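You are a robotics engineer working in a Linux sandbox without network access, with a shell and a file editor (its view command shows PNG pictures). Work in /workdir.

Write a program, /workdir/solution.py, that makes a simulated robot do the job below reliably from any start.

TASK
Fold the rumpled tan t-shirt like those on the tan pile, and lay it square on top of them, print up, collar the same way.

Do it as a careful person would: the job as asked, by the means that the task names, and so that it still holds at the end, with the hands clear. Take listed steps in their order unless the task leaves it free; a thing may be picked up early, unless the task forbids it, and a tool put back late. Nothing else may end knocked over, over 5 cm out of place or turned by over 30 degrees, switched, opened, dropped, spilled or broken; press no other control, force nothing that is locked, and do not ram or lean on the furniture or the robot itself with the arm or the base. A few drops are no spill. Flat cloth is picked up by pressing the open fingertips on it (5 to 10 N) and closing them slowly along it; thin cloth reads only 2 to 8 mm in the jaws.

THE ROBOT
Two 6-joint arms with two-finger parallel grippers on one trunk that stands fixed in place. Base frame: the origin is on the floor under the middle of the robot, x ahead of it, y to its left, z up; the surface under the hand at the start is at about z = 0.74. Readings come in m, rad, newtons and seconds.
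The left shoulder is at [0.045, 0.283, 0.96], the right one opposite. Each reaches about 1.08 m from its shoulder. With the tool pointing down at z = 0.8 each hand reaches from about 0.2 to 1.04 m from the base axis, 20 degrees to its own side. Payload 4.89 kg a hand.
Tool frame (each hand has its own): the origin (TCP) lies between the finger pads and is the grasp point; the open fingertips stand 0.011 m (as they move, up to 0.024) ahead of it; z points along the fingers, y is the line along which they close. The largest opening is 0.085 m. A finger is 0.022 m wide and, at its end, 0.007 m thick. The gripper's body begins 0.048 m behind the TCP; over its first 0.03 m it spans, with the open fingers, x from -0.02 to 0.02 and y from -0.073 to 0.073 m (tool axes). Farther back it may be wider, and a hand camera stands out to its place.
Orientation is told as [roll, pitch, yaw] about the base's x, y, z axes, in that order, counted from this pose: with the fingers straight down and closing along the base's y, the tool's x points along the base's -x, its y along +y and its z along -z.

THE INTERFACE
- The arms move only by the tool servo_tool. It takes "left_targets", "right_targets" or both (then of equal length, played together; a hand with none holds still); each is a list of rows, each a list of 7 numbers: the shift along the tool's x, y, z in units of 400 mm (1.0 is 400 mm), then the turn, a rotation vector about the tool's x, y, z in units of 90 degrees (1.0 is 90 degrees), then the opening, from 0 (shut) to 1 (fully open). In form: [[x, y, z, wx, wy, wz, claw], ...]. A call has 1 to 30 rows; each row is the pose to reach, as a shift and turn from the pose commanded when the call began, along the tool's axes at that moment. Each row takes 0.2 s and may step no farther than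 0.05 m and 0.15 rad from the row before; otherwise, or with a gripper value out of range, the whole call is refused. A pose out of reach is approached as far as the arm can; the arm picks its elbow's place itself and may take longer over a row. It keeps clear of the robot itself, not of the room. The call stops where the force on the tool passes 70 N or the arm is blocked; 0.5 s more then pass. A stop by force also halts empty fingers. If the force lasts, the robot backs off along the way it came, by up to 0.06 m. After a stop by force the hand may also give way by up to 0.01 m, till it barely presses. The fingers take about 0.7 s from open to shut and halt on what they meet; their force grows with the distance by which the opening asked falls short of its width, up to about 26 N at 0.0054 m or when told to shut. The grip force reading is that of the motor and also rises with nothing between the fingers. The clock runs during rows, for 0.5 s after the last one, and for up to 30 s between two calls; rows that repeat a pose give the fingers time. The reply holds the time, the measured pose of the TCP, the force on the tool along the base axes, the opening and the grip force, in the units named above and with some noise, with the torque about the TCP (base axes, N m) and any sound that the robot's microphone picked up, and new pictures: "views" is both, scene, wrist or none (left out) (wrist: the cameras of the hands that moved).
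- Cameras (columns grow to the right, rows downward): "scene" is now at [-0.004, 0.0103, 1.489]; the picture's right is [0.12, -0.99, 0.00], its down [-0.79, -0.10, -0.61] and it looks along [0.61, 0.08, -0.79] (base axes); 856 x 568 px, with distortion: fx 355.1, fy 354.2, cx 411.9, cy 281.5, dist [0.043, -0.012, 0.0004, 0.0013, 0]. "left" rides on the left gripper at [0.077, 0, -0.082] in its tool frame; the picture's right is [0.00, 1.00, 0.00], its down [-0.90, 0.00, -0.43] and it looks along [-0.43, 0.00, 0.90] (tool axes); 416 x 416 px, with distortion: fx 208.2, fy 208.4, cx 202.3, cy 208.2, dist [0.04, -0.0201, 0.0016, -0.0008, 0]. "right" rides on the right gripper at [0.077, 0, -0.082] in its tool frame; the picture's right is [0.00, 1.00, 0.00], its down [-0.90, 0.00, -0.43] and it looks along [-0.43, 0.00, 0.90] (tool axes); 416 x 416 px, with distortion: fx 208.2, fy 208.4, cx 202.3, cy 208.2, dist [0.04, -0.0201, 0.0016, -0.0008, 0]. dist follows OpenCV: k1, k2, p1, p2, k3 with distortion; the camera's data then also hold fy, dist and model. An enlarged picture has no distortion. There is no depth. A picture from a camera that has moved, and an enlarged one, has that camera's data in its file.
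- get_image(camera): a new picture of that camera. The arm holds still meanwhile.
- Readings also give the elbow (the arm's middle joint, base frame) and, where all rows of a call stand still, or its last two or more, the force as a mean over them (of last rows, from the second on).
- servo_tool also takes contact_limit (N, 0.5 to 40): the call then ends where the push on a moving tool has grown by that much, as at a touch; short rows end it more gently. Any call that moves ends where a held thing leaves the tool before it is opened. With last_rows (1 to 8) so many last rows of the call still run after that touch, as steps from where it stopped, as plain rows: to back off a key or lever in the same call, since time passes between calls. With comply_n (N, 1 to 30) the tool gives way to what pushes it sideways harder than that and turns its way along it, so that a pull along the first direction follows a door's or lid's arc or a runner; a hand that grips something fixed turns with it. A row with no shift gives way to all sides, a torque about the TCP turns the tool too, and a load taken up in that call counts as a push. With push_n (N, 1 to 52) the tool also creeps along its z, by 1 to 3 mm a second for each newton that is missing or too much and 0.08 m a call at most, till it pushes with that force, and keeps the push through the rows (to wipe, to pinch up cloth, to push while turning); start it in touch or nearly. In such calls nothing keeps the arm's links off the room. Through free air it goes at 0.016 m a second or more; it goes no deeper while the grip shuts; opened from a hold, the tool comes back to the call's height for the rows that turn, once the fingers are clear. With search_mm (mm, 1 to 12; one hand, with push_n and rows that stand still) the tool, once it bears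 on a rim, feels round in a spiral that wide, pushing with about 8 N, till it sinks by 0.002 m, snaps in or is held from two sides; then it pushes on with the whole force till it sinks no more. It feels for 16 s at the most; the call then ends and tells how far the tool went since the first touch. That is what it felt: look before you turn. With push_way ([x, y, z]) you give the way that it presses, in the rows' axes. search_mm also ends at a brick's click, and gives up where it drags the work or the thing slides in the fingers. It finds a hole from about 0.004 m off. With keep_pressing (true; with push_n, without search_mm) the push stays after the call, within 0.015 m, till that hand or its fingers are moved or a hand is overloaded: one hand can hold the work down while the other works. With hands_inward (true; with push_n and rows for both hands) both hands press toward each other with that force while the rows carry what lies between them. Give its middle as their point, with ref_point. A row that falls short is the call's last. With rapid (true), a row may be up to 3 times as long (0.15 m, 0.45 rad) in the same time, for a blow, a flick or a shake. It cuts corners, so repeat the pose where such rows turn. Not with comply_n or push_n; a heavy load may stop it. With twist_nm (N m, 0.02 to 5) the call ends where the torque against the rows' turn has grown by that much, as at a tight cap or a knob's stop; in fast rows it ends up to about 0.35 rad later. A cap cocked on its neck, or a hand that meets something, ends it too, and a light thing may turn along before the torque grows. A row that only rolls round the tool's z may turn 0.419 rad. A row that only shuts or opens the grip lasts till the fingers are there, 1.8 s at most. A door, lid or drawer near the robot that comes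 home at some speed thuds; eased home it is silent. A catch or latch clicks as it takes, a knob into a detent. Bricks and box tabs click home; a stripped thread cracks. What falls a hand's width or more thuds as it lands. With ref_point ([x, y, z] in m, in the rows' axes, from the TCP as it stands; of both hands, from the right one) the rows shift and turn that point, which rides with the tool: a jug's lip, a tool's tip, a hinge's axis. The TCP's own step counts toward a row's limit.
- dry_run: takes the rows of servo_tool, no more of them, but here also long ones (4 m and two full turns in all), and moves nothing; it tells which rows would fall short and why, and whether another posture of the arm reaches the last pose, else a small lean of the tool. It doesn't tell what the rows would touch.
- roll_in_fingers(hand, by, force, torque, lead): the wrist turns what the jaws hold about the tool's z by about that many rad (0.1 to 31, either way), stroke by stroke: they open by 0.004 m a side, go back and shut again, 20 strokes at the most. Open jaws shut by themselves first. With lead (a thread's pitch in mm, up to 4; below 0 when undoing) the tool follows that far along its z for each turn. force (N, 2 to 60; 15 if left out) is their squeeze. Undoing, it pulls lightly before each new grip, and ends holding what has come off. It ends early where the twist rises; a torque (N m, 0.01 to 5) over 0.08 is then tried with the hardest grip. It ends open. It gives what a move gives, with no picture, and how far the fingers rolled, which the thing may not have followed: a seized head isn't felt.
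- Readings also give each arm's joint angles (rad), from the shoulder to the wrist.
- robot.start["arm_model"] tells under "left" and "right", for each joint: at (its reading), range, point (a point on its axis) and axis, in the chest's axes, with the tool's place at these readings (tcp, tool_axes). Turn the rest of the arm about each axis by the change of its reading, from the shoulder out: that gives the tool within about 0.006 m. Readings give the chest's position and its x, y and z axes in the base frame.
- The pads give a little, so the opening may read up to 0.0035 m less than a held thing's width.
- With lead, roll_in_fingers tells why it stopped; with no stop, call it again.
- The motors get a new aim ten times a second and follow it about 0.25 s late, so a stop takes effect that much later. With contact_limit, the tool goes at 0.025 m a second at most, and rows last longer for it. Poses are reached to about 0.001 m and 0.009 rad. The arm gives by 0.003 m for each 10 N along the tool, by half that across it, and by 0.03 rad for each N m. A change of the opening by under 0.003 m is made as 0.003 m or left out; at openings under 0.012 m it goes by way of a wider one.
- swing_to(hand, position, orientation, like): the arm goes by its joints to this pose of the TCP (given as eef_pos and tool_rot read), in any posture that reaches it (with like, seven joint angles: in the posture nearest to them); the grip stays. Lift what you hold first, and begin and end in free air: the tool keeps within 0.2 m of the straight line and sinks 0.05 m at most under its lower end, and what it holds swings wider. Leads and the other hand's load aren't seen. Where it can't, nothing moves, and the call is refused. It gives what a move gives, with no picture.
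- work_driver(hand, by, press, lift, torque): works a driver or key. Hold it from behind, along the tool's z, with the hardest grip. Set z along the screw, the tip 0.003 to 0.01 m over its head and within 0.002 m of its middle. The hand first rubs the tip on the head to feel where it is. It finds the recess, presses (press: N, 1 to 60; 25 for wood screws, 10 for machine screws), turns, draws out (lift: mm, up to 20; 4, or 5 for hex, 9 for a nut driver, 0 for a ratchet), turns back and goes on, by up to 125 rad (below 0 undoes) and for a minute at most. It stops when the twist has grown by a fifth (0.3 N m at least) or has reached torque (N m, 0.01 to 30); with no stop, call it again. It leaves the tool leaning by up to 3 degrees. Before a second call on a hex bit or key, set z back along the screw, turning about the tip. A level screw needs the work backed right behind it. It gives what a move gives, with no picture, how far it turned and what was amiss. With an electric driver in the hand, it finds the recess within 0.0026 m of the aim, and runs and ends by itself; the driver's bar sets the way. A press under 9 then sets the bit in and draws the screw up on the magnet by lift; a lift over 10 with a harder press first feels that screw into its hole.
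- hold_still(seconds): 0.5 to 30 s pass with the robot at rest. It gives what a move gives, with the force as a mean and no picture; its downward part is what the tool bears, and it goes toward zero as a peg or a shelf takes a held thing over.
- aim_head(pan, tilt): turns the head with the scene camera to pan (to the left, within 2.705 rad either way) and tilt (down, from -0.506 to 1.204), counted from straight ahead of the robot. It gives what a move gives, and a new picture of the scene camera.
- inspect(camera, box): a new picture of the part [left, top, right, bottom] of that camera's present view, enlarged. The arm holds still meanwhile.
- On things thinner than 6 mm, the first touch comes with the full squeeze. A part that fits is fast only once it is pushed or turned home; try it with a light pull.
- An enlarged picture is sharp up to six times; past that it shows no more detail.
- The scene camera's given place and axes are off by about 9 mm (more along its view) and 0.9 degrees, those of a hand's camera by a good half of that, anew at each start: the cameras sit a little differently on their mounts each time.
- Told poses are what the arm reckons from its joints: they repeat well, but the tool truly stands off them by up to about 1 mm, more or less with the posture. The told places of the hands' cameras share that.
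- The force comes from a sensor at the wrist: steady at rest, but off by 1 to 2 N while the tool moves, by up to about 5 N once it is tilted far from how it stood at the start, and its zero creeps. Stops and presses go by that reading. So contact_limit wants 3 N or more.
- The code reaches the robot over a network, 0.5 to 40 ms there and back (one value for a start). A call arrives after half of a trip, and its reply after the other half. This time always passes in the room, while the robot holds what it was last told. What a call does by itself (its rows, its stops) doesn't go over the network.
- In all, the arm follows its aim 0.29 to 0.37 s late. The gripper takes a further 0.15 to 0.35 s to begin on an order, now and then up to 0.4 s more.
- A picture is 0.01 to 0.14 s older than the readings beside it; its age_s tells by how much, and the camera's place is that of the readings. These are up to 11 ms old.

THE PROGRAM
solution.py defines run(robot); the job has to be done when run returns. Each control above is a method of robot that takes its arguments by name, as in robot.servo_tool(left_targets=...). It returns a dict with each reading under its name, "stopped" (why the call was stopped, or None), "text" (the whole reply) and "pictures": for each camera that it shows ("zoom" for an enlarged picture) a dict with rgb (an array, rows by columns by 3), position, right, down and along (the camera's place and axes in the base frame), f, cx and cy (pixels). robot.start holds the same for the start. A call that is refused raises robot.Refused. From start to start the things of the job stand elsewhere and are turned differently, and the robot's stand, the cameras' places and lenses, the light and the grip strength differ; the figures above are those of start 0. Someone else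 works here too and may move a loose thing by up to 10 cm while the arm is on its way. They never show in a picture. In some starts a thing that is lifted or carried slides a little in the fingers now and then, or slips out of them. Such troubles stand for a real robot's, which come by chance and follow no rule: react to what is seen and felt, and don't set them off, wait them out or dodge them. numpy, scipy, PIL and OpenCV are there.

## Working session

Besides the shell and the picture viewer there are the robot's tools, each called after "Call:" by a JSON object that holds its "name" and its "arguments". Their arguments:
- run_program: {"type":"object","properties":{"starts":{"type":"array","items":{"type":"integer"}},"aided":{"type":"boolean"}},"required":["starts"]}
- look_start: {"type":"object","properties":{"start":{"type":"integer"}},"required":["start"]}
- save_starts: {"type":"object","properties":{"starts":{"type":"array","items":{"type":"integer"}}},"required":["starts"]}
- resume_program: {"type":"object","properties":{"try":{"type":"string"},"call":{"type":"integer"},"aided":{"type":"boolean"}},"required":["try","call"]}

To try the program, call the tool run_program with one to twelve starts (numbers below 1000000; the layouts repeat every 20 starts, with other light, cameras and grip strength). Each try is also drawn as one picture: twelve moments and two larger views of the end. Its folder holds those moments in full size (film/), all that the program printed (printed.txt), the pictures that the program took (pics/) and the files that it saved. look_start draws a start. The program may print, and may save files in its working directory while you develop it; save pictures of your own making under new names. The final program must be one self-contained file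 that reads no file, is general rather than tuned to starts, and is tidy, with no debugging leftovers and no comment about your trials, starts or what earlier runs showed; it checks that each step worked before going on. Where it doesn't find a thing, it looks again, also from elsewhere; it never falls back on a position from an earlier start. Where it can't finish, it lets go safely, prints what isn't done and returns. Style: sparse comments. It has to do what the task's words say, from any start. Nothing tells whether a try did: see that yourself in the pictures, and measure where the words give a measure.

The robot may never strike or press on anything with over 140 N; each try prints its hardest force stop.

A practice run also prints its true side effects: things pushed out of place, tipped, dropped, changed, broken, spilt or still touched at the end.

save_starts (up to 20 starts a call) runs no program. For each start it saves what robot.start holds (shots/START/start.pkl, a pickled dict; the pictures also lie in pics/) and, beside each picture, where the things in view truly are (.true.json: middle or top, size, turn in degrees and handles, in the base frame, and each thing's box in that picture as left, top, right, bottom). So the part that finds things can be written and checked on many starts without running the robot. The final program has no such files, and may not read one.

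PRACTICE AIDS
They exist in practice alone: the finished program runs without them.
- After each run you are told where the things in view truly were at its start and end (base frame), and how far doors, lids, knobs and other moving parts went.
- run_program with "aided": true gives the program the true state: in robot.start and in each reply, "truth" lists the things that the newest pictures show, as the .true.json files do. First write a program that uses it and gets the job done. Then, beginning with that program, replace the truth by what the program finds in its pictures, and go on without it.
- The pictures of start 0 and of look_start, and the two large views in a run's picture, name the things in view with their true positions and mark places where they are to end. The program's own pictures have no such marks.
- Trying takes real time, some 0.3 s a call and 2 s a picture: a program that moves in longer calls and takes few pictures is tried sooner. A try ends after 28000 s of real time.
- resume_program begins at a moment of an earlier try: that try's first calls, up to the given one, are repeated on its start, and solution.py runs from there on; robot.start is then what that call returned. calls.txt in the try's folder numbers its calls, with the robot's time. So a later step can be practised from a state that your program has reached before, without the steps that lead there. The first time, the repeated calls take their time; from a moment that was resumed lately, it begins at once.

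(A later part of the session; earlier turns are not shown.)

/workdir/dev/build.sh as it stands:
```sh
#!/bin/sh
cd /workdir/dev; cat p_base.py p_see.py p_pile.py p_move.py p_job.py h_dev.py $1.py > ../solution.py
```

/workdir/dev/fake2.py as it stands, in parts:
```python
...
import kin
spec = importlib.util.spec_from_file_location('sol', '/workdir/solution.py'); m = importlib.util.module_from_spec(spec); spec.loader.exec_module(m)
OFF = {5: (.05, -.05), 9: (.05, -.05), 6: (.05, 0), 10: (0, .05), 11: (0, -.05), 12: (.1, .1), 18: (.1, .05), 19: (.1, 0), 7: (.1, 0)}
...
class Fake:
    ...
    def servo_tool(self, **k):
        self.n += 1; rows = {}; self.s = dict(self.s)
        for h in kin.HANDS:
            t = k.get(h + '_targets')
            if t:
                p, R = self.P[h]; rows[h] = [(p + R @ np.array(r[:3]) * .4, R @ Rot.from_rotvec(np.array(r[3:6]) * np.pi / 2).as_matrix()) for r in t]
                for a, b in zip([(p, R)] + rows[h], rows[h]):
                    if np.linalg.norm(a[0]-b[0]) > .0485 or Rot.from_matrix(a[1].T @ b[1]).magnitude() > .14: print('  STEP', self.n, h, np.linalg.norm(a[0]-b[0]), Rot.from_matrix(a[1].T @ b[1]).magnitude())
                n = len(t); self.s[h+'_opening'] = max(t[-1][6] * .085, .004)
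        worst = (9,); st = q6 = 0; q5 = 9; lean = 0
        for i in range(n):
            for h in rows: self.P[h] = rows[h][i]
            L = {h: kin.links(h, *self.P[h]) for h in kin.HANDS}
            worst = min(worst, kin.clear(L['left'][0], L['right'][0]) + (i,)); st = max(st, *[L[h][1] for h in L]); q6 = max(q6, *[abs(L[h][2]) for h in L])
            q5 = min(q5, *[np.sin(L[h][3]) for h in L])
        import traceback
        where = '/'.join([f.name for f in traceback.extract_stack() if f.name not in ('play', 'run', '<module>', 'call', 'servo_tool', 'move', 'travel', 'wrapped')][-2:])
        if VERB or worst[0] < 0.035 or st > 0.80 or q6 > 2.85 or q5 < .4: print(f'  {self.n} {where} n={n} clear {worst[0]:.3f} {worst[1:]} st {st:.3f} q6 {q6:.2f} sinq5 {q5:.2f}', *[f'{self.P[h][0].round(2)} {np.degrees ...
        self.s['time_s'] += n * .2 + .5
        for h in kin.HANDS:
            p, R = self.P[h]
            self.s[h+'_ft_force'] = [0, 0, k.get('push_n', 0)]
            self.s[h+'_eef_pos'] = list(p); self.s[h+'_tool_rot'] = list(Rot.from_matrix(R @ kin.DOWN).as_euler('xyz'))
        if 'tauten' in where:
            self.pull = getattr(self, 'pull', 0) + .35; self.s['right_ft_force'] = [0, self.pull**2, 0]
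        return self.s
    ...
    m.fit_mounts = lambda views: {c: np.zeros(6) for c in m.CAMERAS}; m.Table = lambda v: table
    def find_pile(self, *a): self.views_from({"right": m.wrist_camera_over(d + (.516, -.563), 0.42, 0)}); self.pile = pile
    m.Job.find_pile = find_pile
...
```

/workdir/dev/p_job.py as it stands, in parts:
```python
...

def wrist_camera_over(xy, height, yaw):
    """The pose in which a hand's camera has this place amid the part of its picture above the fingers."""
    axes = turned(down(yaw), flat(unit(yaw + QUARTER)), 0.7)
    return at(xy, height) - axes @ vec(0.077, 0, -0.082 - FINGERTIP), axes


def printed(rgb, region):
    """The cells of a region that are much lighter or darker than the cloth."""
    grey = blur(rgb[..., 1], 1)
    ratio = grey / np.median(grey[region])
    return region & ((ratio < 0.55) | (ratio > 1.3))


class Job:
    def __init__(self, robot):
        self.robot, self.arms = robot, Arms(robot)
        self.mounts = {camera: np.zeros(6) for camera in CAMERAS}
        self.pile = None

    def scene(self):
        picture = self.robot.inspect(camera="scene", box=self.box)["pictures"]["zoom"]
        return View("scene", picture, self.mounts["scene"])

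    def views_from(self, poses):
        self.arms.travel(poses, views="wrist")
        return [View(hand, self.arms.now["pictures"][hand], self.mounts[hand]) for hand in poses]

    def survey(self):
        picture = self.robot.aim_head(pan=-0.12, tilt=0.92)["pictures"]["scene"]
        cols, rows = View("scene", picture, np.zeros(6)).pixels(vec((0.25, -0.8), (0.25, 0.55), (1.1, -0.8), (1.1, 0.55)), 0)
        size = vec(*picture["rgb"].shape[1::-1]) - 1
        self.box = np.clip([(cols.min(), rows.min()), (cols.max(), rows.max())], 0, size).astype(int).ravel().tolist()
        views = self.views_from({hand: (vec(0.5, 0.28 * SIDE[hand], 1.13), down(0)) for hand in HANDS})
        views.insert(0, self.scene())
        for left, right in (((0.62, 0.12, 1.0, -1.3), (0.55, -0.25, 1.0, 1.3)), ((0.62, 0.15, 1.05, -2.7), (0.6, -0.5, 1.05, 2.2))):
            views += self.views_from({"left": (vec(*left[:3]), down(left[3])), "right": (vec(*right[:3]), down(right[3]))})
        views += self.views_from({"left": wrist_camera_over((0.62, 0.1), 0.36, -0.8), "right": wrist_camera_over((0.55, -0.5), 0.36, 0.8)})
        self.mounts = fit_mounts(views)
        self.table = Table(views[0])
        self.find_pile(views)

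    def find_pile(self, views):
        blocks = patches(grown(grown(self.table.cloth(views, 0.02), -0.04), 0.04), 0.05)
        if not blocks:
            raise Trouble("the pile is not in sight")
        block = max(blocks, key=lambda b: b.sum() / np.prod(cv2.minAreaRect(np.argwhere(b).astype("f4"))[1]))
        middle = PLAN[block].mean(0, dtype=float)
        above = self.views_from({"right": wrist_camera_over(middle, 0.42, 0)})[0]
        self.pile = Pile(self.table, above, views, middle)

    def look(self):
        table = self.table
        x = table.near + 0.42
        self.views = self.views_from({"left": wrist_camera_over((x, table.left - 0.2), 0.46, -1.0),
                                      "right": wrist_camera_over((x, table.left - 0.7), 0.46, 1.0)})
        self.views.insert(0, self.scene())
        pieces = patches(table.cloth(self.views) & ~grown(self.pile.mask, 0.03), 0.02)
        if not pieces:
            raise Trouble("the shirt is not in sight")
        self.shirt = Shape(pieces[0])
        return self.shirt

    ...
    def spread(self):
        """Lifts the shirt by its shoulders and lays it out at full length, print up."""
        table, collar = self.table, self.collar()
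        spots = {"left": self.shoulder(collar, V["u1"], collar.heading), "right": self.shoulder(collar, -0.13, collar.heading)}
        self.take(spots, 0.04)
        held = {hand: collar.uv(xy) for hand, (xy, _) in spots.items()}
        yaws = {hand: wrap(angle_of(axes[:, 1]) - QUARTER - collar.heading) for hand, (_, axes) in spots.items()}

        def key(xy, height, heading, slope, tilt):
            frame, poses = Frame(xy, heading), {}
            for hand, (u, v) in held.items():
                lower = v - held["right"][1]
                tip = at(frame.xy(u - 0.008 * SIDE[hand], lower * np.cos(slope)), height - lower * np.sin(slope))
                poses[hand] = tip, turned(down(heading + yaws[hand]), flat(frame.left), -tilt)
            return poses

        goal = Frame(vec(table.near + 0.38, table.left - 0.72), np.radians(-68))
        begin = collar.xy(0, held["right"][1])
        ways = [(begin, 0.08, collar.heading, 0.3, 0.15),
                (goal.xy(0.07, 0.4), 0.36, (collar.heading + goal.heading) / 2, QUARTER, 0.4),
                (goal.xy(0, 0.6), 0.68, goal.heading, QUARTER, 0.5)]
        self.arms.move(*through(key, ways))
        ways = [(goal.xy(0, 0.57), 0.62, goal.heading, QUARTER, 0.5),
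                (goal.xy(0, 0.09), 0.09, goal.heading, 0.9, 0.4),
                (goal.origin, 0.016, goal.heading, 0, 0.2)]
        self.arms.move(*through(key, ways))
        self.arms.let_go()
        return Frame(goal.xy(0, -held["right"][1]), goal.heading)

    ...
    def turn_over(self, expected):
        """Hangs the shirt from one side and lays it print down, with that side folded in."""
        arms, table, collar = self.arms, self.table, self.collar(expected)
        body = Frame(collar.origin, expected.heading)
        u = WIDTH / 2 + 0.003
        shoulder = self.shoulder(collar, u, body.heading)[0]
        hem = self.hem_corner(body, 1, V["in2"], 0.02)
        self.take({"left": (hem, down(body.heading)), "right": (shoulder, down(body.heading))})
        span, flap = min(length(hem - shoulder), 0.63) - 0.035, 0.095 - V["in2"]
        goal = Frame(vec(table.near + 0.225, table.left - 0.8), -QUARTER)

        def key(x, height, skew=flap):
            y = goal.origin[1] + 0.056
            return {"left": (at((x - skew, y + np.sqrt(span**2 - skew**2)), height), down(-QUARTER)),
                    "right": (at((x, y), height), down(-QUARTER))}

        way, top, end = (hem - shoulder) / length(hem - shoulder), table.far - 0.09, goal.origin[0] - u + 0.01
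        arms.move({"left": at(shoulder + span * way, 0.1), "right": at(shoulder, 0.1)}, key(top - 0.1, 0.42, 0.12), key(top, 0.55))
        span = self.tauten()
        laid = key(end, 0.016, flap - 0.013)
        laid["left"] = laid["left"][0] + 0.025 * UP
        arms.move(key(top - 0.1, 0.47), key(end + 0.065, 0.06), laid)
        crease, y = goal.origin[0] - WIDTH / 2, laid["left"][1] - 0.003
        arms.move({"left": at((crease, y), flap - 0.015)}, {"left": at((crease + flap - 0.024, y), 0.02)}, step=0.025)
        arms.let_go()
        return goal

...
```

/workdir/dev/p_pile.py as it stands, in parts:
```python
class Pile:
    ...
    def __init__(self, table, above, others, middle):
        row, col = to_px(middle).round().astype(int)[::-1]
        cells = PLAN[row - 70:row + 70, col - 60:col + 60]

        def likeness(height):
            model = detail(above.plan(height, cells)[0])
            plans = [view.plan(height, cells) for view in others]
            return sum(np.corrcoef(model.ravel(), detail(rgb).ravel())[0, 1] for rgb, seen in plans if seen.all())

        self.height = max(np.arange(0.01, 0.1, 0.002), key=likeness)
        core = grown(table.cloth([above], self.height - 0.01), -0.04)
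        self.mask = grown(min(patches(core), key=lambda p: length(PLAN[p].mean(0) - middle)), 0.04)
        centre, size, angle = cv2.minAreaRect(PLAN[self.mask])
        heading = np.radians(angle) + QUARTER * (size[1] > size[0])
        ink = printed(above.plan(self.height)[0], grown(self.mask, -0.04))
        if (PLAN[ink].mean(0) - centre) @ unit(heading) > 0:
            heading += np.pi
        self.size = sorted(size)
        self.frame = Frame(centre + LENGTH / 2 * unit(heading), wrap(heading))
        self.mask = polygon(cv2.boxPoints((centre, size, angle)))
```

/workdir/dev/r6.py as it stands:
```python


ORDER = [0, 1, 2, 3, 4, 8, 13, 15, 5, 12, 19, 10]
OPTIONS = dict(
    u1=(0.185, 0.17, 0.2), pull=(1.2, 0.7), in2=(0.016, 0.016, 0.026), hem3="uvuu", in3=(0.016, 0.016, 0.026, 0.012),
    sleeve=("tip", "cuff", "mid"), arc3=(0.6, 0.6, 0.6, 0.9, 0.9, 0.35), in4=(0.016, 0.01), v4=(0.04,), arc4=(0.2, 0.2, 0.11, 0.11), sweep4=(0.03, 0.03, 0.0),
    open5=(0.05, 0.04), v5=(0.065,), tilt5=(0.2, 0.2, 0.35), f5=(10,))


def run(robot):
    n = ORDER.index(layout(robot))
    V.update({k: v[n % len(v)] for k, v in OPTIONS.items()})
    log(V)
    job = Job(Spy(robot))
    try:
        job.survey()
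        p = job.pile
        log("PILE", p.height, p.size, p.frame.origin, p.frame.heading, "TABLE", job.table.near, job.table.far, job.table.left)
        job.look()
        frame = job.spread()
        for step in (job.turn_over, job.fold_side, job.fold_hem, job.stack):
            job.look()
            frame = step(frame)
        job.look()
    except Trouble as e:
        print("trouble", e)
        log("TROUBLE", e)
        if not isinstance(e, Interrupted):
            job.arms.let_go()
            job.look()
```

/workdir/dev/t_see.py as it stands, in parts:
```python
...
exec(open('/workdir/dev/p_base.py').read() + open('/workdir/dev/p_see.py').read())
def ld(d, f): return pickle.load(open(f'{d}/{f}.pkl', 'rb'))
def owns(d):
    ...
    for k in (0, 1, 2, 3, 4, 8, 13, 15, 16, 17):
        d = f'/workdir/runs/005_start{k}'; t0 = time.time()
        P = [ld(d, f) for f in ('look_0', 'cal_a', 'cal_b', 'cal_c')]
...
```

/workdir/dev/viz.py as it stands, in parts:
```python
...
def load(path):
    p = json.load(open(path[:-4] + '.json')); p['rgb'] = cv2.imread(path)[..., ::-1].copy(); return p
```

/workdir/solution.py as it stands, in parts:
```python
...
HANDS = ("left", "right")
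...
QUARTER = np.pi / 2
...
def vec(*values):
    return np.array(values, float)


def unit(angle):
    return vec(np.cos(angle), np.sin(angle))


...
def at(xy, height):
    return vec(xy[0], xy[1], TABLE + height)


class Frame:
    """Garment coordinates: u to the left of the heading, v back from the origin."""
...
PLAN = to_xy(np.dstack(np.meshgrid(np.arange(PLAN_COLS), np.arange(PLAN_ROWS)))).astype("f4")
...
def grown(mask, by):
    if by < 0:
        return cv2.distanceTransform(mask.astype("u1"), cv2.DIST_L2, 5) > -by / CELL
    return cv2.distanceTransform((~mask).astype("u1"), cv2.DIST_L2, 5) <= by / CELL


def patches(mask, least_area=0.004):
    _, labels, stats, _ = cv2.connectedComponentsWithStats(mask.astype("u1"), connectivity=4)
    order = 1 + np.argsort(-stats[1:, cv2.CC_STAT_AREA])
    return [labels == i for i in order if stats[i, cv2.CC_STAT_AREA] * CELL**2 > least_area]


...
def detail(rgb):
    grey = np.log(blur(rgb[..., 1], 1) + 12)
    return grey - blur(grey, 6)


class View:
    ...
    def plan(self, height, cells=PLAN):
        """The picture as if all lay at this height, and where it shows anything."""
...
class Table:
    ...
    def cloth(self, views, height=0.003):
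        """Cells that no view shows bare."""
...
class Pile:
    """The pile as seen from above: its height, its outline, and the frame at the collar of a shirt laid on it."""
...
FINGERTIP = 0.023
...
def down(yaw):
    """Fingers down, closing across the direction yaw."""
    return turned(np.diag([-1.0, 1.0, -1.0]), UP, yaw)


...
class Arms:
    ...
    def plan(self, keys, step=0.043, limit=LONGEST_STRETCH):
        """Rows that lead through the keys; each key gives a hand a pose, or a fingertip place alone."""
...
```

```bash
cd /workdir; python - <<'E'
s=open('/workdir/dev/p_job.py').read()
s=s.replace("goal = Frame(vec(table.near + 0.38, table.left - 0.72), np.radians(-68))","goal = Frame(vec(table.near + 0.42, table.left - 0.715), np.radians(-62))")
s=s.replace("table.near + 0.225","table.near + 0.235")
open('/workdir/dev/p_job.py','w').write(s)
s=open('/workdir/dev/r6.py').read()
s=s.replace("tilt5=(0.2, 0.2, 0.35)","tilt5=(0.15, 0.15, 0.25)")
open('/workdir/dev/r6.py','w').write(s)
E
sed -i 's/worst\[0\] < 0.035/worst[0] < 0.02/' dev/fake2.py
dev/build.sh r6; python dev/fake2.py 0 1 2 3 4 8 13 15 5 12 19 10
cat > /tmp/tp.py <<'E'
exec(open('/workdir/solution.py').read())
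def ld(d, f): return pickle.load(open(f'{d}/{f}.pkl', 'rb'))
for k in (0,2,4,8,16):
    d=f'/workdir/runs/005_start{k}'; M=ld(d,'mounts'); P=[ld(d,f) for f in ('look_0','cal_a','cal_b','cal_c')]
    views=[View('scene',P[0]['scene'],M['scene'])]+[View(h,p[h],M[h]) for p in P for h in HANDS]
    T=Table(views[0])
    blocks = patches(grown(grown(T.cloth(views, 0.02), -0.04), 0.04), 0.05)
    print(k,[(PLAN[b].mean(0).round(3), round(b.sum() / np.prod(cv2.minAreaRect(np.argwhere(b).astype("f4"))[1]),2)) for b in blocks])
    t0=time.time(); p=Pile(T,views[-1],views[:-1],vec(.516,-.563)); print(p.height,p.size,p.frame.origin,p.frame.heading,time.time()-t0)
E
cd /tmp/fake; python /tmp/tp.py
```

```text
start 0 [0 0]
  54 stack n=15 clear 0.021 (7, 0, 0) st 0.805 q6 2.18 sinq5 0.88 [ 0.63 -0.45  0.82] 44 [ 0.63 -0.68  0.82] 40
  55 grip/stay n=1 clear 0.197 (6, 6, 0) st 0.805 q6 2.18 sinq5 0.88 [ 0.63 -0.45  0.82] 44 [ 0.63 -0.68  0.82] 40
  time 133 calls 58
start 1 [0 0]
  53 stack n=15 clear 0.021 (6, 0, 0) st 0.805 q6 2.17 sinq5 0.88 [ 0.63 -0.44  0.82] 41 [ 0.63 -0.69  0.82] 40
  54 grip/stay n=1 clear 0.212 (6, 6, 0) st 0.805 q6 2.17 sinq5 0.88 [ 0.63 -0.44  0.82] 41 [ 0.63 -0.69  0.82] 40
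  time 134 calls 57
start 2 [0 0]
  54 stack n=15 clear 0.021 (7, 0, 0) st 0.805 q6 2.18 sinq5 0.88 [ 0.63 -0.45  0.82] 44 [ 0.63 -0.68  0.82] 40
  55 grip/stay n=1 clear 0.197 (6, 6, 0) st 0.805 q6 2.18 sinq5 0.88 [ 0.63 -0.45  0.82] 44 [ 0.63 -0.68  0.82] 40
  time 131 calls 58
start 3 [0 0]
  53 stack n=15 clear 0.021 (6, 0, 0) st 0.805 q6 2.17 sinq5 0.88 [ 0.63 -0.44  0.82] 41 [ 0.63 -0.69  0.82] 40
  54 grip/stay n=1 clear 0.212 (6, 6, 0) st 0.805 q6 2.17 sinq5 0.88 [ 0.63 -0.44  0.82] 41 [ 0.63 -0.69  0.82] 40
  time 131 calls 57
start 4 [0 0]
  54 stack n=15 clear 0.021 (7, 0, 0) st 0.805 q6 2.18 sinq5 0.88 [ 0.63 -0.45  0.82] 44 [ 0.63 -0.68  0.82] 40
  55 grip/stay n=1 clear 0.197 (6, 6, 0) st 0.805 q6 2.18 sinq5 0.88 [ 0.63 -0.45  0.82] 44 [ 0.63 -0.68  0.82] 40
  time 135 calls 58
start 8 [0 0]
  46 take/hover n=16 clear 0.014 (5, 4, 7) st 0.759 q6 1.59 sinq5 0.90 [ 0.37 -0.3   0.83] 14 [ 0.64 -0.3   0.83] 14
  47 take/pinch n=5 clear 0.018 (5, 0, 0) st 0.655 q6 1.59 sinq5 0.98 [ 0.37 -0.3   0.77] 14 [ 0.64 -0.3   0.77] 14
  53 stack n=15 clear 0.021 (6, 0, 0) st 0.805 q6 2.17 sinq5 0.88 [ 0.63 -0.44  0.82] 41 [ 0.63 -0.69  0.82] 40
  54 grip/stay n=1 clear 0.212 (6, 6, 0) st 0.805 q6 2.17 sinq5 0.88 [ 0.63 -0.44  0.82] 41 [ 0.63 -0.69  0.82] 40
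  time 128 calls 57
start 13 [0 0]
  54 stack n=15 clear 0.021 (7, 0, 0) st 0.805 q6 2.18 sinq5 0.88 [ 0.63 -0.45  0.82] 44 [ 0.63 -0.68  0.82] 40
  55 grip/stay n=1 clear 0.197 (6, 6, 0) st 0.805 q6 2.18 sinq5 0.88 [ 0.63 -0.45  0.82] 44 [ 0.63 -0.68  0.82] 40
  time 133 calls 58
start 15 [0 0]
  53 stack n=15 clear 0.021 (6, 0, 0) st 0.805 q6 2.17 sinq5 0.88 [ 0.63 -0.44  0.82] 41 [ 0.63 -0.69  0.82] 40
  54 grip/stay n=1 clear 0.212 (6, 6, 0) st 0.805 q6 2.17 sinq5 0.88 [ 0.63 -0.44  0.82] 41 [ 0.63 -0.69  0.82] 40
  time 133 calls 57
start 5 [ 0.05 -0.05]
  54 stack n=16 clear 0.058 (7, 0, 0) st 0.854 q6 2.18 sinq5 0.85 [ 0.68 -0.5   0.81] 62 [ 0.68 -0.73  0.82] 40
  55 grip/stay n=1 clear 0.225 (6, 6, 0) st 0.854 q6 2.18 sinq5 0.85 [ 0.68 -0.5   0.81] 62 [ 0.68 -0.73  0.82] 40
  56 stack/let_go n=6 clear 0.238 (1, 0, 0) st 0.836 q6 2.16 sinq5 0.82 [ 0.67 -0.42  0.89] 62 [ 0.68 -0.8   0.91] 40
  time 132 calls 58
start 12 [0.1 0.1]
  time 132 calls 57
start 19 [0.1 0. ]
  54 stack n=16 clear 0.112 (6, 0, 0) st 0.845 q6 2.27 sinq5 0.82 [ 0.72 -0.45  0.81] 62 [ 0.73 -0.68  0.82] 40
  55 grip/stay n=1 clear 0.226 (6, 6, 0) st 0.845 q6 2.27 sinq5 0.82 [ 0.72 -0.45  0.81] 62 [ 0.73 -0.68  0.82] 40
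  56 stack/let_go n=6 clear 0.259 (1, 0, 0) st 0.827 q6 2.25 sinq5 0.79 [ 0.72 -0.37  0.89] 62 [ 0.73 -0.75  0.91] 40
  time 134 calls 58
start 10 [0.   0.05]
  time 128 calls 57
0 [(array([0.589, 0.021], dtype=float32), np.float64(0.7)), (array([ 0.507, -0.564], dtype=float32), np.float64(0.95))]
0.032 [0.289499968290329, 0.3179999589920044] [ 0.67049994 -0.56624997] 0.0 0.5159735679626465
2 [(array([0.507, 0.024], dtype=float32), np.float64(0.7)), (array([ 0.507, -0.565], dtype=float32), np.float64(0.95))]
0.032 [0.2909999191761017, 0.3194999396800995] [ 0.30974997 -0.56699997] -3.141592653589793 0.5198450088500977
4 [(array([ 0.554, -0.004], dtype=float32), np.float64(0.7)), (array([ 0.508, -0.563], dtype=float32), np.float64(0.95))]
0.034 [0.29150354862213135, 0.3233727812767029] [ 0.31305753 -0.56572791] -3.134926038374701 0.5170252323150635
8 [(array([0.558, 0.02 ], dtype=float32), np.float64(0.7)), (array([ 0.51 , -0.565], dtype=float32), np.float64(0.94))]
0.032 [0.2926555275917053, 0.3217814862728119] [ 0.67381414 -0.56431614] 0.006328823919586224 0.5169291496276855
16 [(array([0.579, 0.   ], dtype=float32), np.float64(0.71)), (array([ 0.505, -0.565], dtype=float32), np.float64(0.94))]
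0.034 [0.29100000858306885, 0.32099997997283936] [ 0.31199998 -0.56400001] -3.141592653589793 0.509406328201294<string>:315: RuntimeWarning: Mean of empty slice.
numpy/_core/_methods.py:136: RuntimeWarning: invalid value encountered in divide
  ret = um.true_divide(
```

```bash
cat > /tmp/tp.py <<'E'
exec(open('/workdir/solution.py').read())
def ld(d, f): return pickle.load(open(f'{d}/{f}.pkl', 'rb'))
rows=[]
for k in (0,2,4,8,16,17):
    d=f'/workdir/runs/005_start{k}'; M=ld(d,'mounts'); P=[ld(d,f) for f in ('look_0','cal_a','cal_b','cal_c')]
    views=[View('scene',P[0]['scene'],M['scene'])]+[View(h,p[h],M[h]) for p in P for h in HANDS]
    col=[]
    for v in (views[0],views[6],views[8]):
        rgb,seen=v.plan(0.033); im=rgb[...,::-1].copy(); im[~seen]//=2
        col.append(im[300:620,680:950])
    rows.append(np.vstack(col))
cv2.imwrite('/workdir/pics/t.png',np.hstack(rows))
E
cd /tmp/fake; python /tmp/tp.py
```

```text
(no output)
```

View /workdir/pics/t.png

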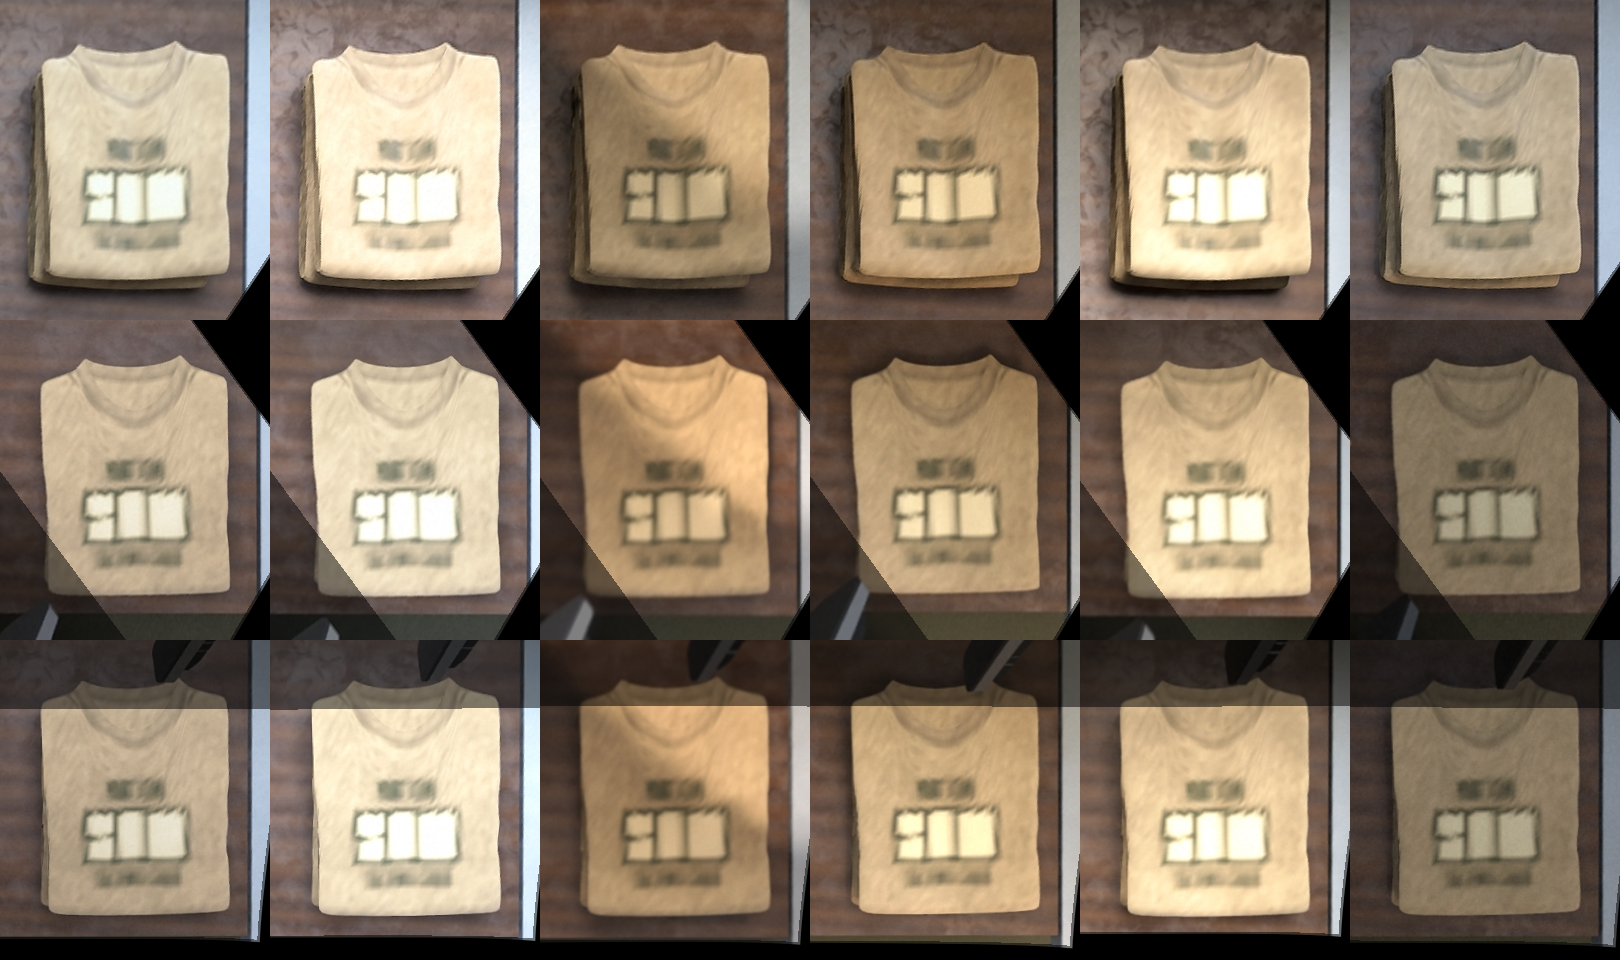

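```bash
cd /workdir; python - <<'E'
s=open('/workdir/dev/p_job.py').read()
a=s.index('def wrist_camera_over'); b=s.index('class Job')
s=s[:a]+'''def camera_over(xy, height, yaw):
    """The pose in which a hand's camera, at this height, has the place amid what it sees beside the fingers."""
    return at(xy + (0.077 - 0.1 * height) * unit(yaw), height - 0.082 - FINGERTIP), down(yaw)


'''+s[b:]
a=s.index('        views = self.views_from({hand: (vec(0.5'); b=s.index('        self.mounts = fit_mounts')
s=s[:a]+'''        views = []
        for left, right in (((0.45, 0.26, 0.5, 0.0), (0.45, -0.28, 0.5, 0.0)), ((0.6, 0.16, 0.36, -1.3), (0.55, -0.3, 0.36, 1.3)),
                            ((0.65, 0.16, 0.42, -2.7), (0.62, -0.53, 0.42, 2.2)), ((0.55, 0.0, 0.33, -0.5), (0.5, -0.45, 0.36, 0.3))):
            views += self.views_from({"left": camera_over(left[:2], *left[2:]), "right": camera_over(right[:2], *right[2:])})
            if len(views) == 2:
                views.insert(0, self.scene())
'''+s[b:]
s=s.replace('wrist_camera_over(middle, 0.42, 0)','camera_over(middle, 0.5, QUARTER)')
s=s.replace('''        x = table.near + 0.42
        self.views = self.views_from({"left": wrist_camera_over((x, table.left - 0.2), 0.46, -1.0),
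                                      "right": wrist_camera_over((x, table.left - 0.7), 0.46, 1.0)})
''','''        x = table.near + 0.4
        self.views = self.views_from({"left": camera_over((x, table.left - 0.19), 0.5, -QUARTER),
                                      "right": camera_over((x, table.left - 0.66), 0.5, QUARTER)})
''')
open('/workdir/dev/p_job.py','w').write(s)
s=open('/workdir/dev/p_pile.py').read()
s=s.replace('''        ink = printed(above.plan(self.height)[0], grown(self.mask, -0.04))
        if (PLAN[ink].mean(0) - centre) @ unit(heading) > 0:''','''        top = grown(self.mask, -0.04)
        ink = np.average(PLAN[top], 0, detail(above.plan(self.height)[0])[top] ** 2)
        if (ink - centre) @ unit(heading) > 0:''')
s=s.replace("        self.size = sorted(size)\n","        self.size, self.ink = sorted(size), ink - centre\n")
open('/workdir/dev/p_pile.py','w').write(s)
s=open('/workdir/dev/fake2.py').read()
s=s.replace("m.wrist_camera_over(d + (.516, -.563), 0.42, 0)","m.camera_over(d + (.516, -.563), 0.5, np.pi/2)").replace("st > 0.80","st > 0.806")
open('/workdir/dev/fake2.py','w').write(s)
E
dev/build.sh r6; python dev/fake2.py 0 8 12 10 -v | grep -E "start|views_from|hover|time"
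cat > /tmp/tp.py <<'E'
exec(open('/workdir/solution.py').read())
def ld(d, f): return pickle.load(open(f'{d}/{f}.pkl', 'rb'))
for k in (0,2,4,8,16,17):
    d=f'/workdir/runs/005_start{k}'; M=ld(d,'mounts'); P=[ld(d,f) for f in ('look_0','cal_a','cal_b','cal_c')]
    views=[View('scene',P[0]['scene'],M['scene'])]+[View(h,p[h],M[h]) for p in P for h in HANDS]
    T=Table(views[0])
    t0=time.time(); p=Pile(T,views[6],views[:6]+views[7:],vec(.516,-.563)); print(p.height,np.round(p.size,3),p.frame.origin,p.frame.heading,p.ink)
E
cd /tmp/fake; python /tmp/tp.py
```

```text
start 0 [0 0]
  1 survey/views_from n=7 clear 0.381 (1, 1, 6) st 0.589 q6 0.10 sinq5 1.00 [0.48 0.26 1.16] 0 [ 0.48 -0.28  1.16] 0
  2 survey/views_from n=11 clear 0.294 (4, 4, 10) st 0.594 q6 1.25 sinq5 1.00 [0.61 0.12 1.02] 0 [ 0.56 -0.26  1.02] 0
  3 survey/views_from n=11 clear 0.318 (4, 4, 0) st 0.622 q6 2.60 sinq5 1.00 [0.62 0.15 1.08] 0 [ 0.6  -0.5   1.08] 0
  4 survey/views_from n=17 clear 0.279 (6, 6, 16) st 0.636 q6 2.48 sinq5 1.00 [ 0.59 -0.02  0.99] 0 [ 0.54 -0.44  1.02] 0
  5 find_pile/views_from n=10 clear 0.294 (6, 6, 0) st 0.636 q6 2.11 sinq5 1.00 [ 0.59 -0.02  0.99] 0 [ 0.52 -0.54  1.16] 0
  6 look/views_from n=9 clear 0.319 (1, 1, 0) st 0.693 q6 2.02 sinq5 1.00 [0.67 0.22 1.16] 0 [ 0.67 -0.2   1.16] 0
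  7 take/hover n=16 clear 0.176 (6, 6, 15) st 0.686 q6 1.34 sinq5 1.00 [0.72 0.23 0.83] 0 [ 0.74 -0.09  0.83] 0
  15 look/views_from n=24 clear 0.149 (6, 6, 2) st 0.770 q6 1.46 sinq5 0.99 [0.67 0.22 1.16] 0 [ 0.67 -0.2   1.16] 0
  16 take/hover n=21 clear 0.334 (4, 4, 0) st 0.689 q6 1.45 sinq5 1.00 [0.6  0.37 0.83] 0 [ 0.81 -0.21  0.83] 0
  30 look/views_from n=25 clear 0.326 (4, 4, 24) st 0.693 q6 1.62 sinq5 1.00 [0.67 0.22 1.16] 0 [ 0.67 -0.2   1.16] 0
  31 take/hover n=20 clear 0.329 (4, 4, 0) st 0.711 q6 1.60 sinq5 1.00 [0.72 0.31 0.83] 0 [ 0.84 -0.18  0.83] 0
  38 look/views_from n=20 clear 0.326 (4, 4, 19) st 0.693 q6 1.60 sinq5 1.00 [0.67 0.22 1.16] 0 [ 0.67 -0.2   1.16] 0
  39 take/hover n=16 clear 0.034 (0, 5, 15) st 0.671 q6 1.37 sinq5 0.97 [0.63 0.29 0.83] 0 [0.37 0.29 0.83] 17
  46 look/views_from n=14 clear 0.117 (7, 5, 0) st 0.760 q6 1.46 sinq5 1.00 [0.67 0.22 1.16] 0 [ 0.67 -0.2   1.16] 0
  47 take/hover n=16 clear 0.052 (4, 4, 12) st 0.679 q6 1.59 sinq5 0.99 [ 0.38 -0.3   0.83] 9 [ 0.63 -0.3   0.83] 9
  57 look/views_from n=30 clear 0.265 (7, 0, 0) st 0.729 q6 2.01 sinq5 0.87 [0.59 0.27 1.08] 0 [ 0.59 -0.25  1.08] 0
  58 look/views_from n=7 clear 0.326 (4, 4, 6) st 0.693 q6 1.46 sinq5 1.00 [0.67 0.22 1.16] 0 [ 0.67 -0.2   1.16] 0
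  time 137 calls 58
start 8 [0 0]
  1 survey/views_from n=3 clear 0.330 (6, 6, 0) st 0.548 q6 0.16 sinq5 1.00 [0.48 0.26 1.16] 0 [ 0.48 -0.28  1.16] 0
  2 survey/views_from n=10 clear 0.294 (4, 4, 9) st 0.594 q6 1.25 sinq5 1.00 [0.61 0.12 1.02] 0 [ 0.56 -0.26  1.02] 0
  3 survey/views_from n=11 clear 0.318 (4, 4, 0) st 0.622 q6 2.60 sinq5 1.00 [0.62 0.15 1.08] 0 [ 0.6  -0.5   1.08] 0
  4 survey/views_from n=17 clear 0.279 (6, 6, 16) st 0.636 q6 2.48 sinq5 1.00 [ 0.59 -0.02  0.99] 0 [ 0.54 -0.44  1.02] 0
  5 find_pile/views_from n=10 clear 0.294 (6, 6, 0) st 0.636 q6 2.11 sinq5 1.00 [ 0.59 -0.02  0.99] 0 [ 0.52 -0.54  1.16] 0
  6 look/views_from n=9 clear 0.319 (1, 1, 0) st 0.693 q6 2.02 sinq5 1.00 [0.67 0.22 1.16] 0 [ 0.67 -0.2   1.16] 0
  7 take/hover n=19 clear 0.192 (6, 6, 16) st 0.687 q6 1.34 sinq5 1.00 [0.61 0.27 0.83] 0 [ 0.73 -0.04  0.83] 0
  15 look/views_from n=24 clear 0.165 (6, 6, 3) st 0.770 q6 1.46 sinq5 0.99 [0.67 0.22 1.16] 0 [ 0.67 -0.2   1.16] 0
  16 take/hover n=21 clear 0.333 (4, 4, 0) st 0.689 q6 1.45 sinq5 1.00 [0.58 0.36 0.83] 0 [ 0.81 -0.21  0.83] 0
  29 look/views_from n=25 clear 0.326 (4, 4, 24) st 0.693 q6 1.59 sinq5 1.00 [0.67 0.22 1.16] 0 [ 0.67 -0.2   1.16] 0
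  30 take/hover n=19 clear 0.331 (4, 4, 0) st 0.686 q6 1.39 sinq5 1.00 [0.73 0.3  0.83] 0 [ 0.77 -0.22  0.83] 0
  37 look/views_from n=19 clear 0.326 (4, 4, 18) st 0.693 q6 1.46 sinq5 1.00 [0.67 0.22 1.16] 0 [ 0.67 -0.2   1.16] 0
  38 take/hover n=16 clear 0.026 (0, 5, 15) st 0.672 q6 1.37 sinq5 0.97 [0.64 0.29 0.83] 0 [0.37 0.29 0.83] 17
  45 look/views_from n=14 clear 0.126 (7, 5, 1) st 0.762 q6 1.46 sinq5 1.00 [0.67 0.22 1.16] 0 [ 0.67 -0.2   1.16] 0
  46 take/hover n=16 clear 0.017 (5, 0, 15) st 0.681 q6 1.59 sinq5 0.98 [ 0.37 -0.3   0.83] 14 [ 0.64 -0.3   0.83] 14
  56 look/views_from n=30 clear 0.266 (7, 0, 0) st 0.733 q6 2.01 sinq5 0.87 [0.59 0.27 1.08] 0 [ 0.59 -0.25  1.08] 0
  57 look/views_from n=7 clear 0.326 (4, 4, 6) st 0.693 q6 1.46 sinq5 1.00 [0.67 0.22 1.16] 0 [ 0.67 -0.2   1.16] 0
  time 134 calls 57
start 12 [0.1 0.1]
  1 survey/views_from n=6 clear 0.334 (6, 6, 0) st 0.548 q6 0.26 sinq5 1.00 [0.48 0.26 1.16] 0 [ 0.48 -0.28  1.16] 0
  2 survey/views_from n=10 clear 0.294 (4, 4, 9) st 0.594 q6 1.25 sinq5 1.00 [0.61 0.12 1.02] 0 [ 0.56 -0.26  1.02] 0
  3 survey/views_from n=11 clear 0.318 (4, 4, 0) st 0.622 q6 2.60 sinq5 1.00 [0.62 0.15 1.08] 0 [ 0.6  -0.5   1.08] 0
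  4 survey/views_from n=17 clear 0.279 (6, 6, 16) st 0.636 q6 2.48 sinq5 1.00 [ 0.59 -0.02  0.99] 0 [ 0.54 -0.44  1.02] 0
  5 find_pile/views_from n=10 clear 0.282 (6, 6, 0) st 0.636 q6 1.84 sinq5 1.00 [ 0.59 -0.02  0.99] 0 [ 0.62 -0.44  1.16] 0
  6 look/views_from n=10 clear 0.324 (5, 4, 0) st 0.784 q6 1.78 sinq5 1.00 [0.77 0.32 1.16] 0 [ 0.77 -0.1   1.16] 3
  7 take/hover n=18 clear 0.170 (6, 6, 17) st 0.782 q6 1.50 sinq5 1.00 [0.76 0.36 0.83] 0 [0.84 0.05 0.83] 10
  15 look/views_from n=24 clear 0.145 (6, 6, 1) st 0.784 q6 1.62 sinq5 0.98 [0.77 0.32 1.16] 0 [ 0.77 -0.1   1.16] 3
  16 take/hover n=21 clear 0.329 (1, 1, 0) st 0.781 q6 1.61 sinq5 0.88 [0.7  0.47 0.83] 0 [ 0.91 -0.1   0.83] 29
  29 look/views_from n=25 clear 0.325 (1, 1, 24) st 0.784 q6 1.80 sinq5 1.00 [0.77 0.32 1.16] 0 [ 0.77 -0.1   1.16] 3
  30 take/hover n=20 clear 0.213 (4, 5, 19) st 0.782 q6 1.54 sinq5 0.74 [0.83 0.4  0.83] 0 [ 0.92 -0.07  0.83] 45
  37 look/views_from n=20 clear 0.311 (6, 6, 7) st 0.784 q6 1.62 sinq5 1.00 [0.77 0.32 1.16] 0 [ 0.77 -0.1   1.16] 3
  38 take/hover n=16 clear 0.047 (2, 5, 15) st 0.778 q6 1.53 sinq5 0.97 [0.74 0.4  0.83] 0 [0.47 0.4  0.83] 17
  45 look/views_from n=14 clear 0.122 (4, 5, 0) st 0.784 q6 1.62 sinq5 1.00 [0.77 0.32 1.16] 0 [ 0.77 -0.1   1.16] 3
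  46 take/hover n=16 clear 0.070 (4, 4, 12) st 0.772 q6 1.57 sinq5 0.99 [ 0.47 -0.2   0.83] 9 [ 0.74 -0.2   0.83] 9
  56 look/views_from n=30 clear 0.356 (6, 6, 0) st 0.739 q6 2.17 sinq5 0.84 [0.63 0.31 1.08] 0 [ 0.63 -0.21  1.08] 0
  57 look/views_from n=7 clear 0.325 (1, 1, 6) st 0.784 q6 1.62 sinq5 1.00 [0.77 0.32 1.16] 0 [ 0.77 -0.1   1.16] 3
  time 138 calls 57
start 10 [0.   0.05]
  1 survey/views_from n=5 clear 0.379 (1, 1, 0) st 0.607 q6 0.06 sinq5 1.00 [0.48 0.26 1.16] 0 [ 0.48 -0.28  1.16] 0
  2 survey/views_from n=11 clear 0.294 (4, 4, 10) st 0.594 q6 1.25 sinq5 1.00 [0.61 0.12 1.02] 0 [ 0.56 -0.26  1.02] 0
  3 survey/views_from n=11 clear 0.318 (4, 4, 0) st 0.622 q6 2.60 sinq5 1.00 [0.62 0.15 1.08] 0 [ 0.6  -0.5   1.08] 0
  4 survey/views_from n=17 clear 0.279 (6, 6, 16) st 0.636 q6 2.48 sinq5 1.00 [ 0.59 -0.02  0.99] 0 [ 0.54 -0.44  1.02] 0
  5 find_pile/views_from n=10 clear 0.289 (6, 6, 0) st 0.636 q6 2.01 sinq5 1.00 [ 0.59 -0.02  0.99] 0 [ 0.52 -0.49  1.16] 0
  6 look/views_from n=9 clear 0.318 (1, 1, 0) st 0.708 q6 1.92 sinq5 1.00 [0.67 0.27 1.16] 0 [ 0.67 -0.15  1.16] 0
  7 take/hover n=19 clear 0.191 (6, 6, 16) st 0.703 q6 1.42 sinq5 1.00 [0.62 0.3  0.83] 0 [ 0.75 -0.01  0.83] 0
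  15 look/views_from n=24 clear 0.164 (6, 6, 3) st 0.772 q6 1.54 sinq5 0.98 [0.67 0.27 1.16] 0 [ 0.67 -0.15  1.16] 0
  16 take/hover n=21 clear 0.333 (4, 4, 0) st 0.704 q6 1.53 sinq5 1.00 [0.58 0.41 0.83] 0 [ 0.81 -0.16  0.83] 0
  29 look/views_from n=25 clear 0.326 (4, 4, 24) st 0.708 q6 1.73 sinq5 1.00 [0.67 0.27 1.16] 0 [ 0.67 -0.15  1.16] 0
  30 take/hover n=19 clear 0.332 (4, 4, 0) st 0.701 q6 1.68 sinq5 1.00 [0.73 0.36 0.83] 0 [ 0.77 -0.17  0.83] 0
  37 look/views_from n=19 clear 0.326 (4, 4, 18) st 0.708 q6 1.69 sinq5 1.00 [0.67 0.27 1.16] 0 [ 0.67 -0.15  1.16] 0
  38 take/hover n=16 clear 0.022 (0, 4, 15) st 0.694 q6 1.45 sinq5 0.96 [0.64 0.34 0.83] 0 [0.37 0.34 0.83] 17
  45 look/views_from n=14 clear 0.127 (6, 5, 4) st 0.754 q6 1.54 sinq5 1.00 [0.67 0.27 1.16] 0 [ 0.67 -0.15  1.16] 0
  46 take/hover n=16 clear 0.022 (5, 0, 15) st 0.696 q6 1.52 sinq5 0.98 [ 0.37 -0.25  0.83] 14 [ 0.64 -0.25  0.83] 14
  56 look/views_from n=30 clear 0.286 (7, 0, 0) st 0.701 q6 2.05 sinq5 0.87 [0.59 0.29 1.08] 0 [ 0.59 -0.23  1.08] 0
  57 look/views_from n=7 clear 0.326 (4, 4, 6) st 0.708 q6 1.54 sinq5 1.00 [0.67 0.27 1.16] 0 [ 0.67 -0.15  1.16] 0
  time 134 calls 57
0.032 [0.288 0.36 ] [ 0.68973626 -0.56050165] 0.006289268175168949 [-0.04194704  0.00653487]
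0.034 [0.288 0.357] [ 0.68841924 -0.55996617] 0.023805208438864245 [-0.03758058  0.00743484]
0.034 [0.291 0.361] [ 0.68973181 -0.5578258 ] 0.024091893569022194 [-0.0426566   0.00670022]
0.032 [0.289 0.358] [ 0.69456733 -0.55960227] 0.017239789184005705 [-0.04239979  0.00681645]
0.034 [0.29  0.359] [ 0.68625987 -0.55995719] 0.024385090960282962 [-0.03744602  0.00609761]
0.032 [0.288 0.36 ] [ 0.68964029 -0.55933885] 0.028563571985265934 [-0.04019403  0.00777906]
```

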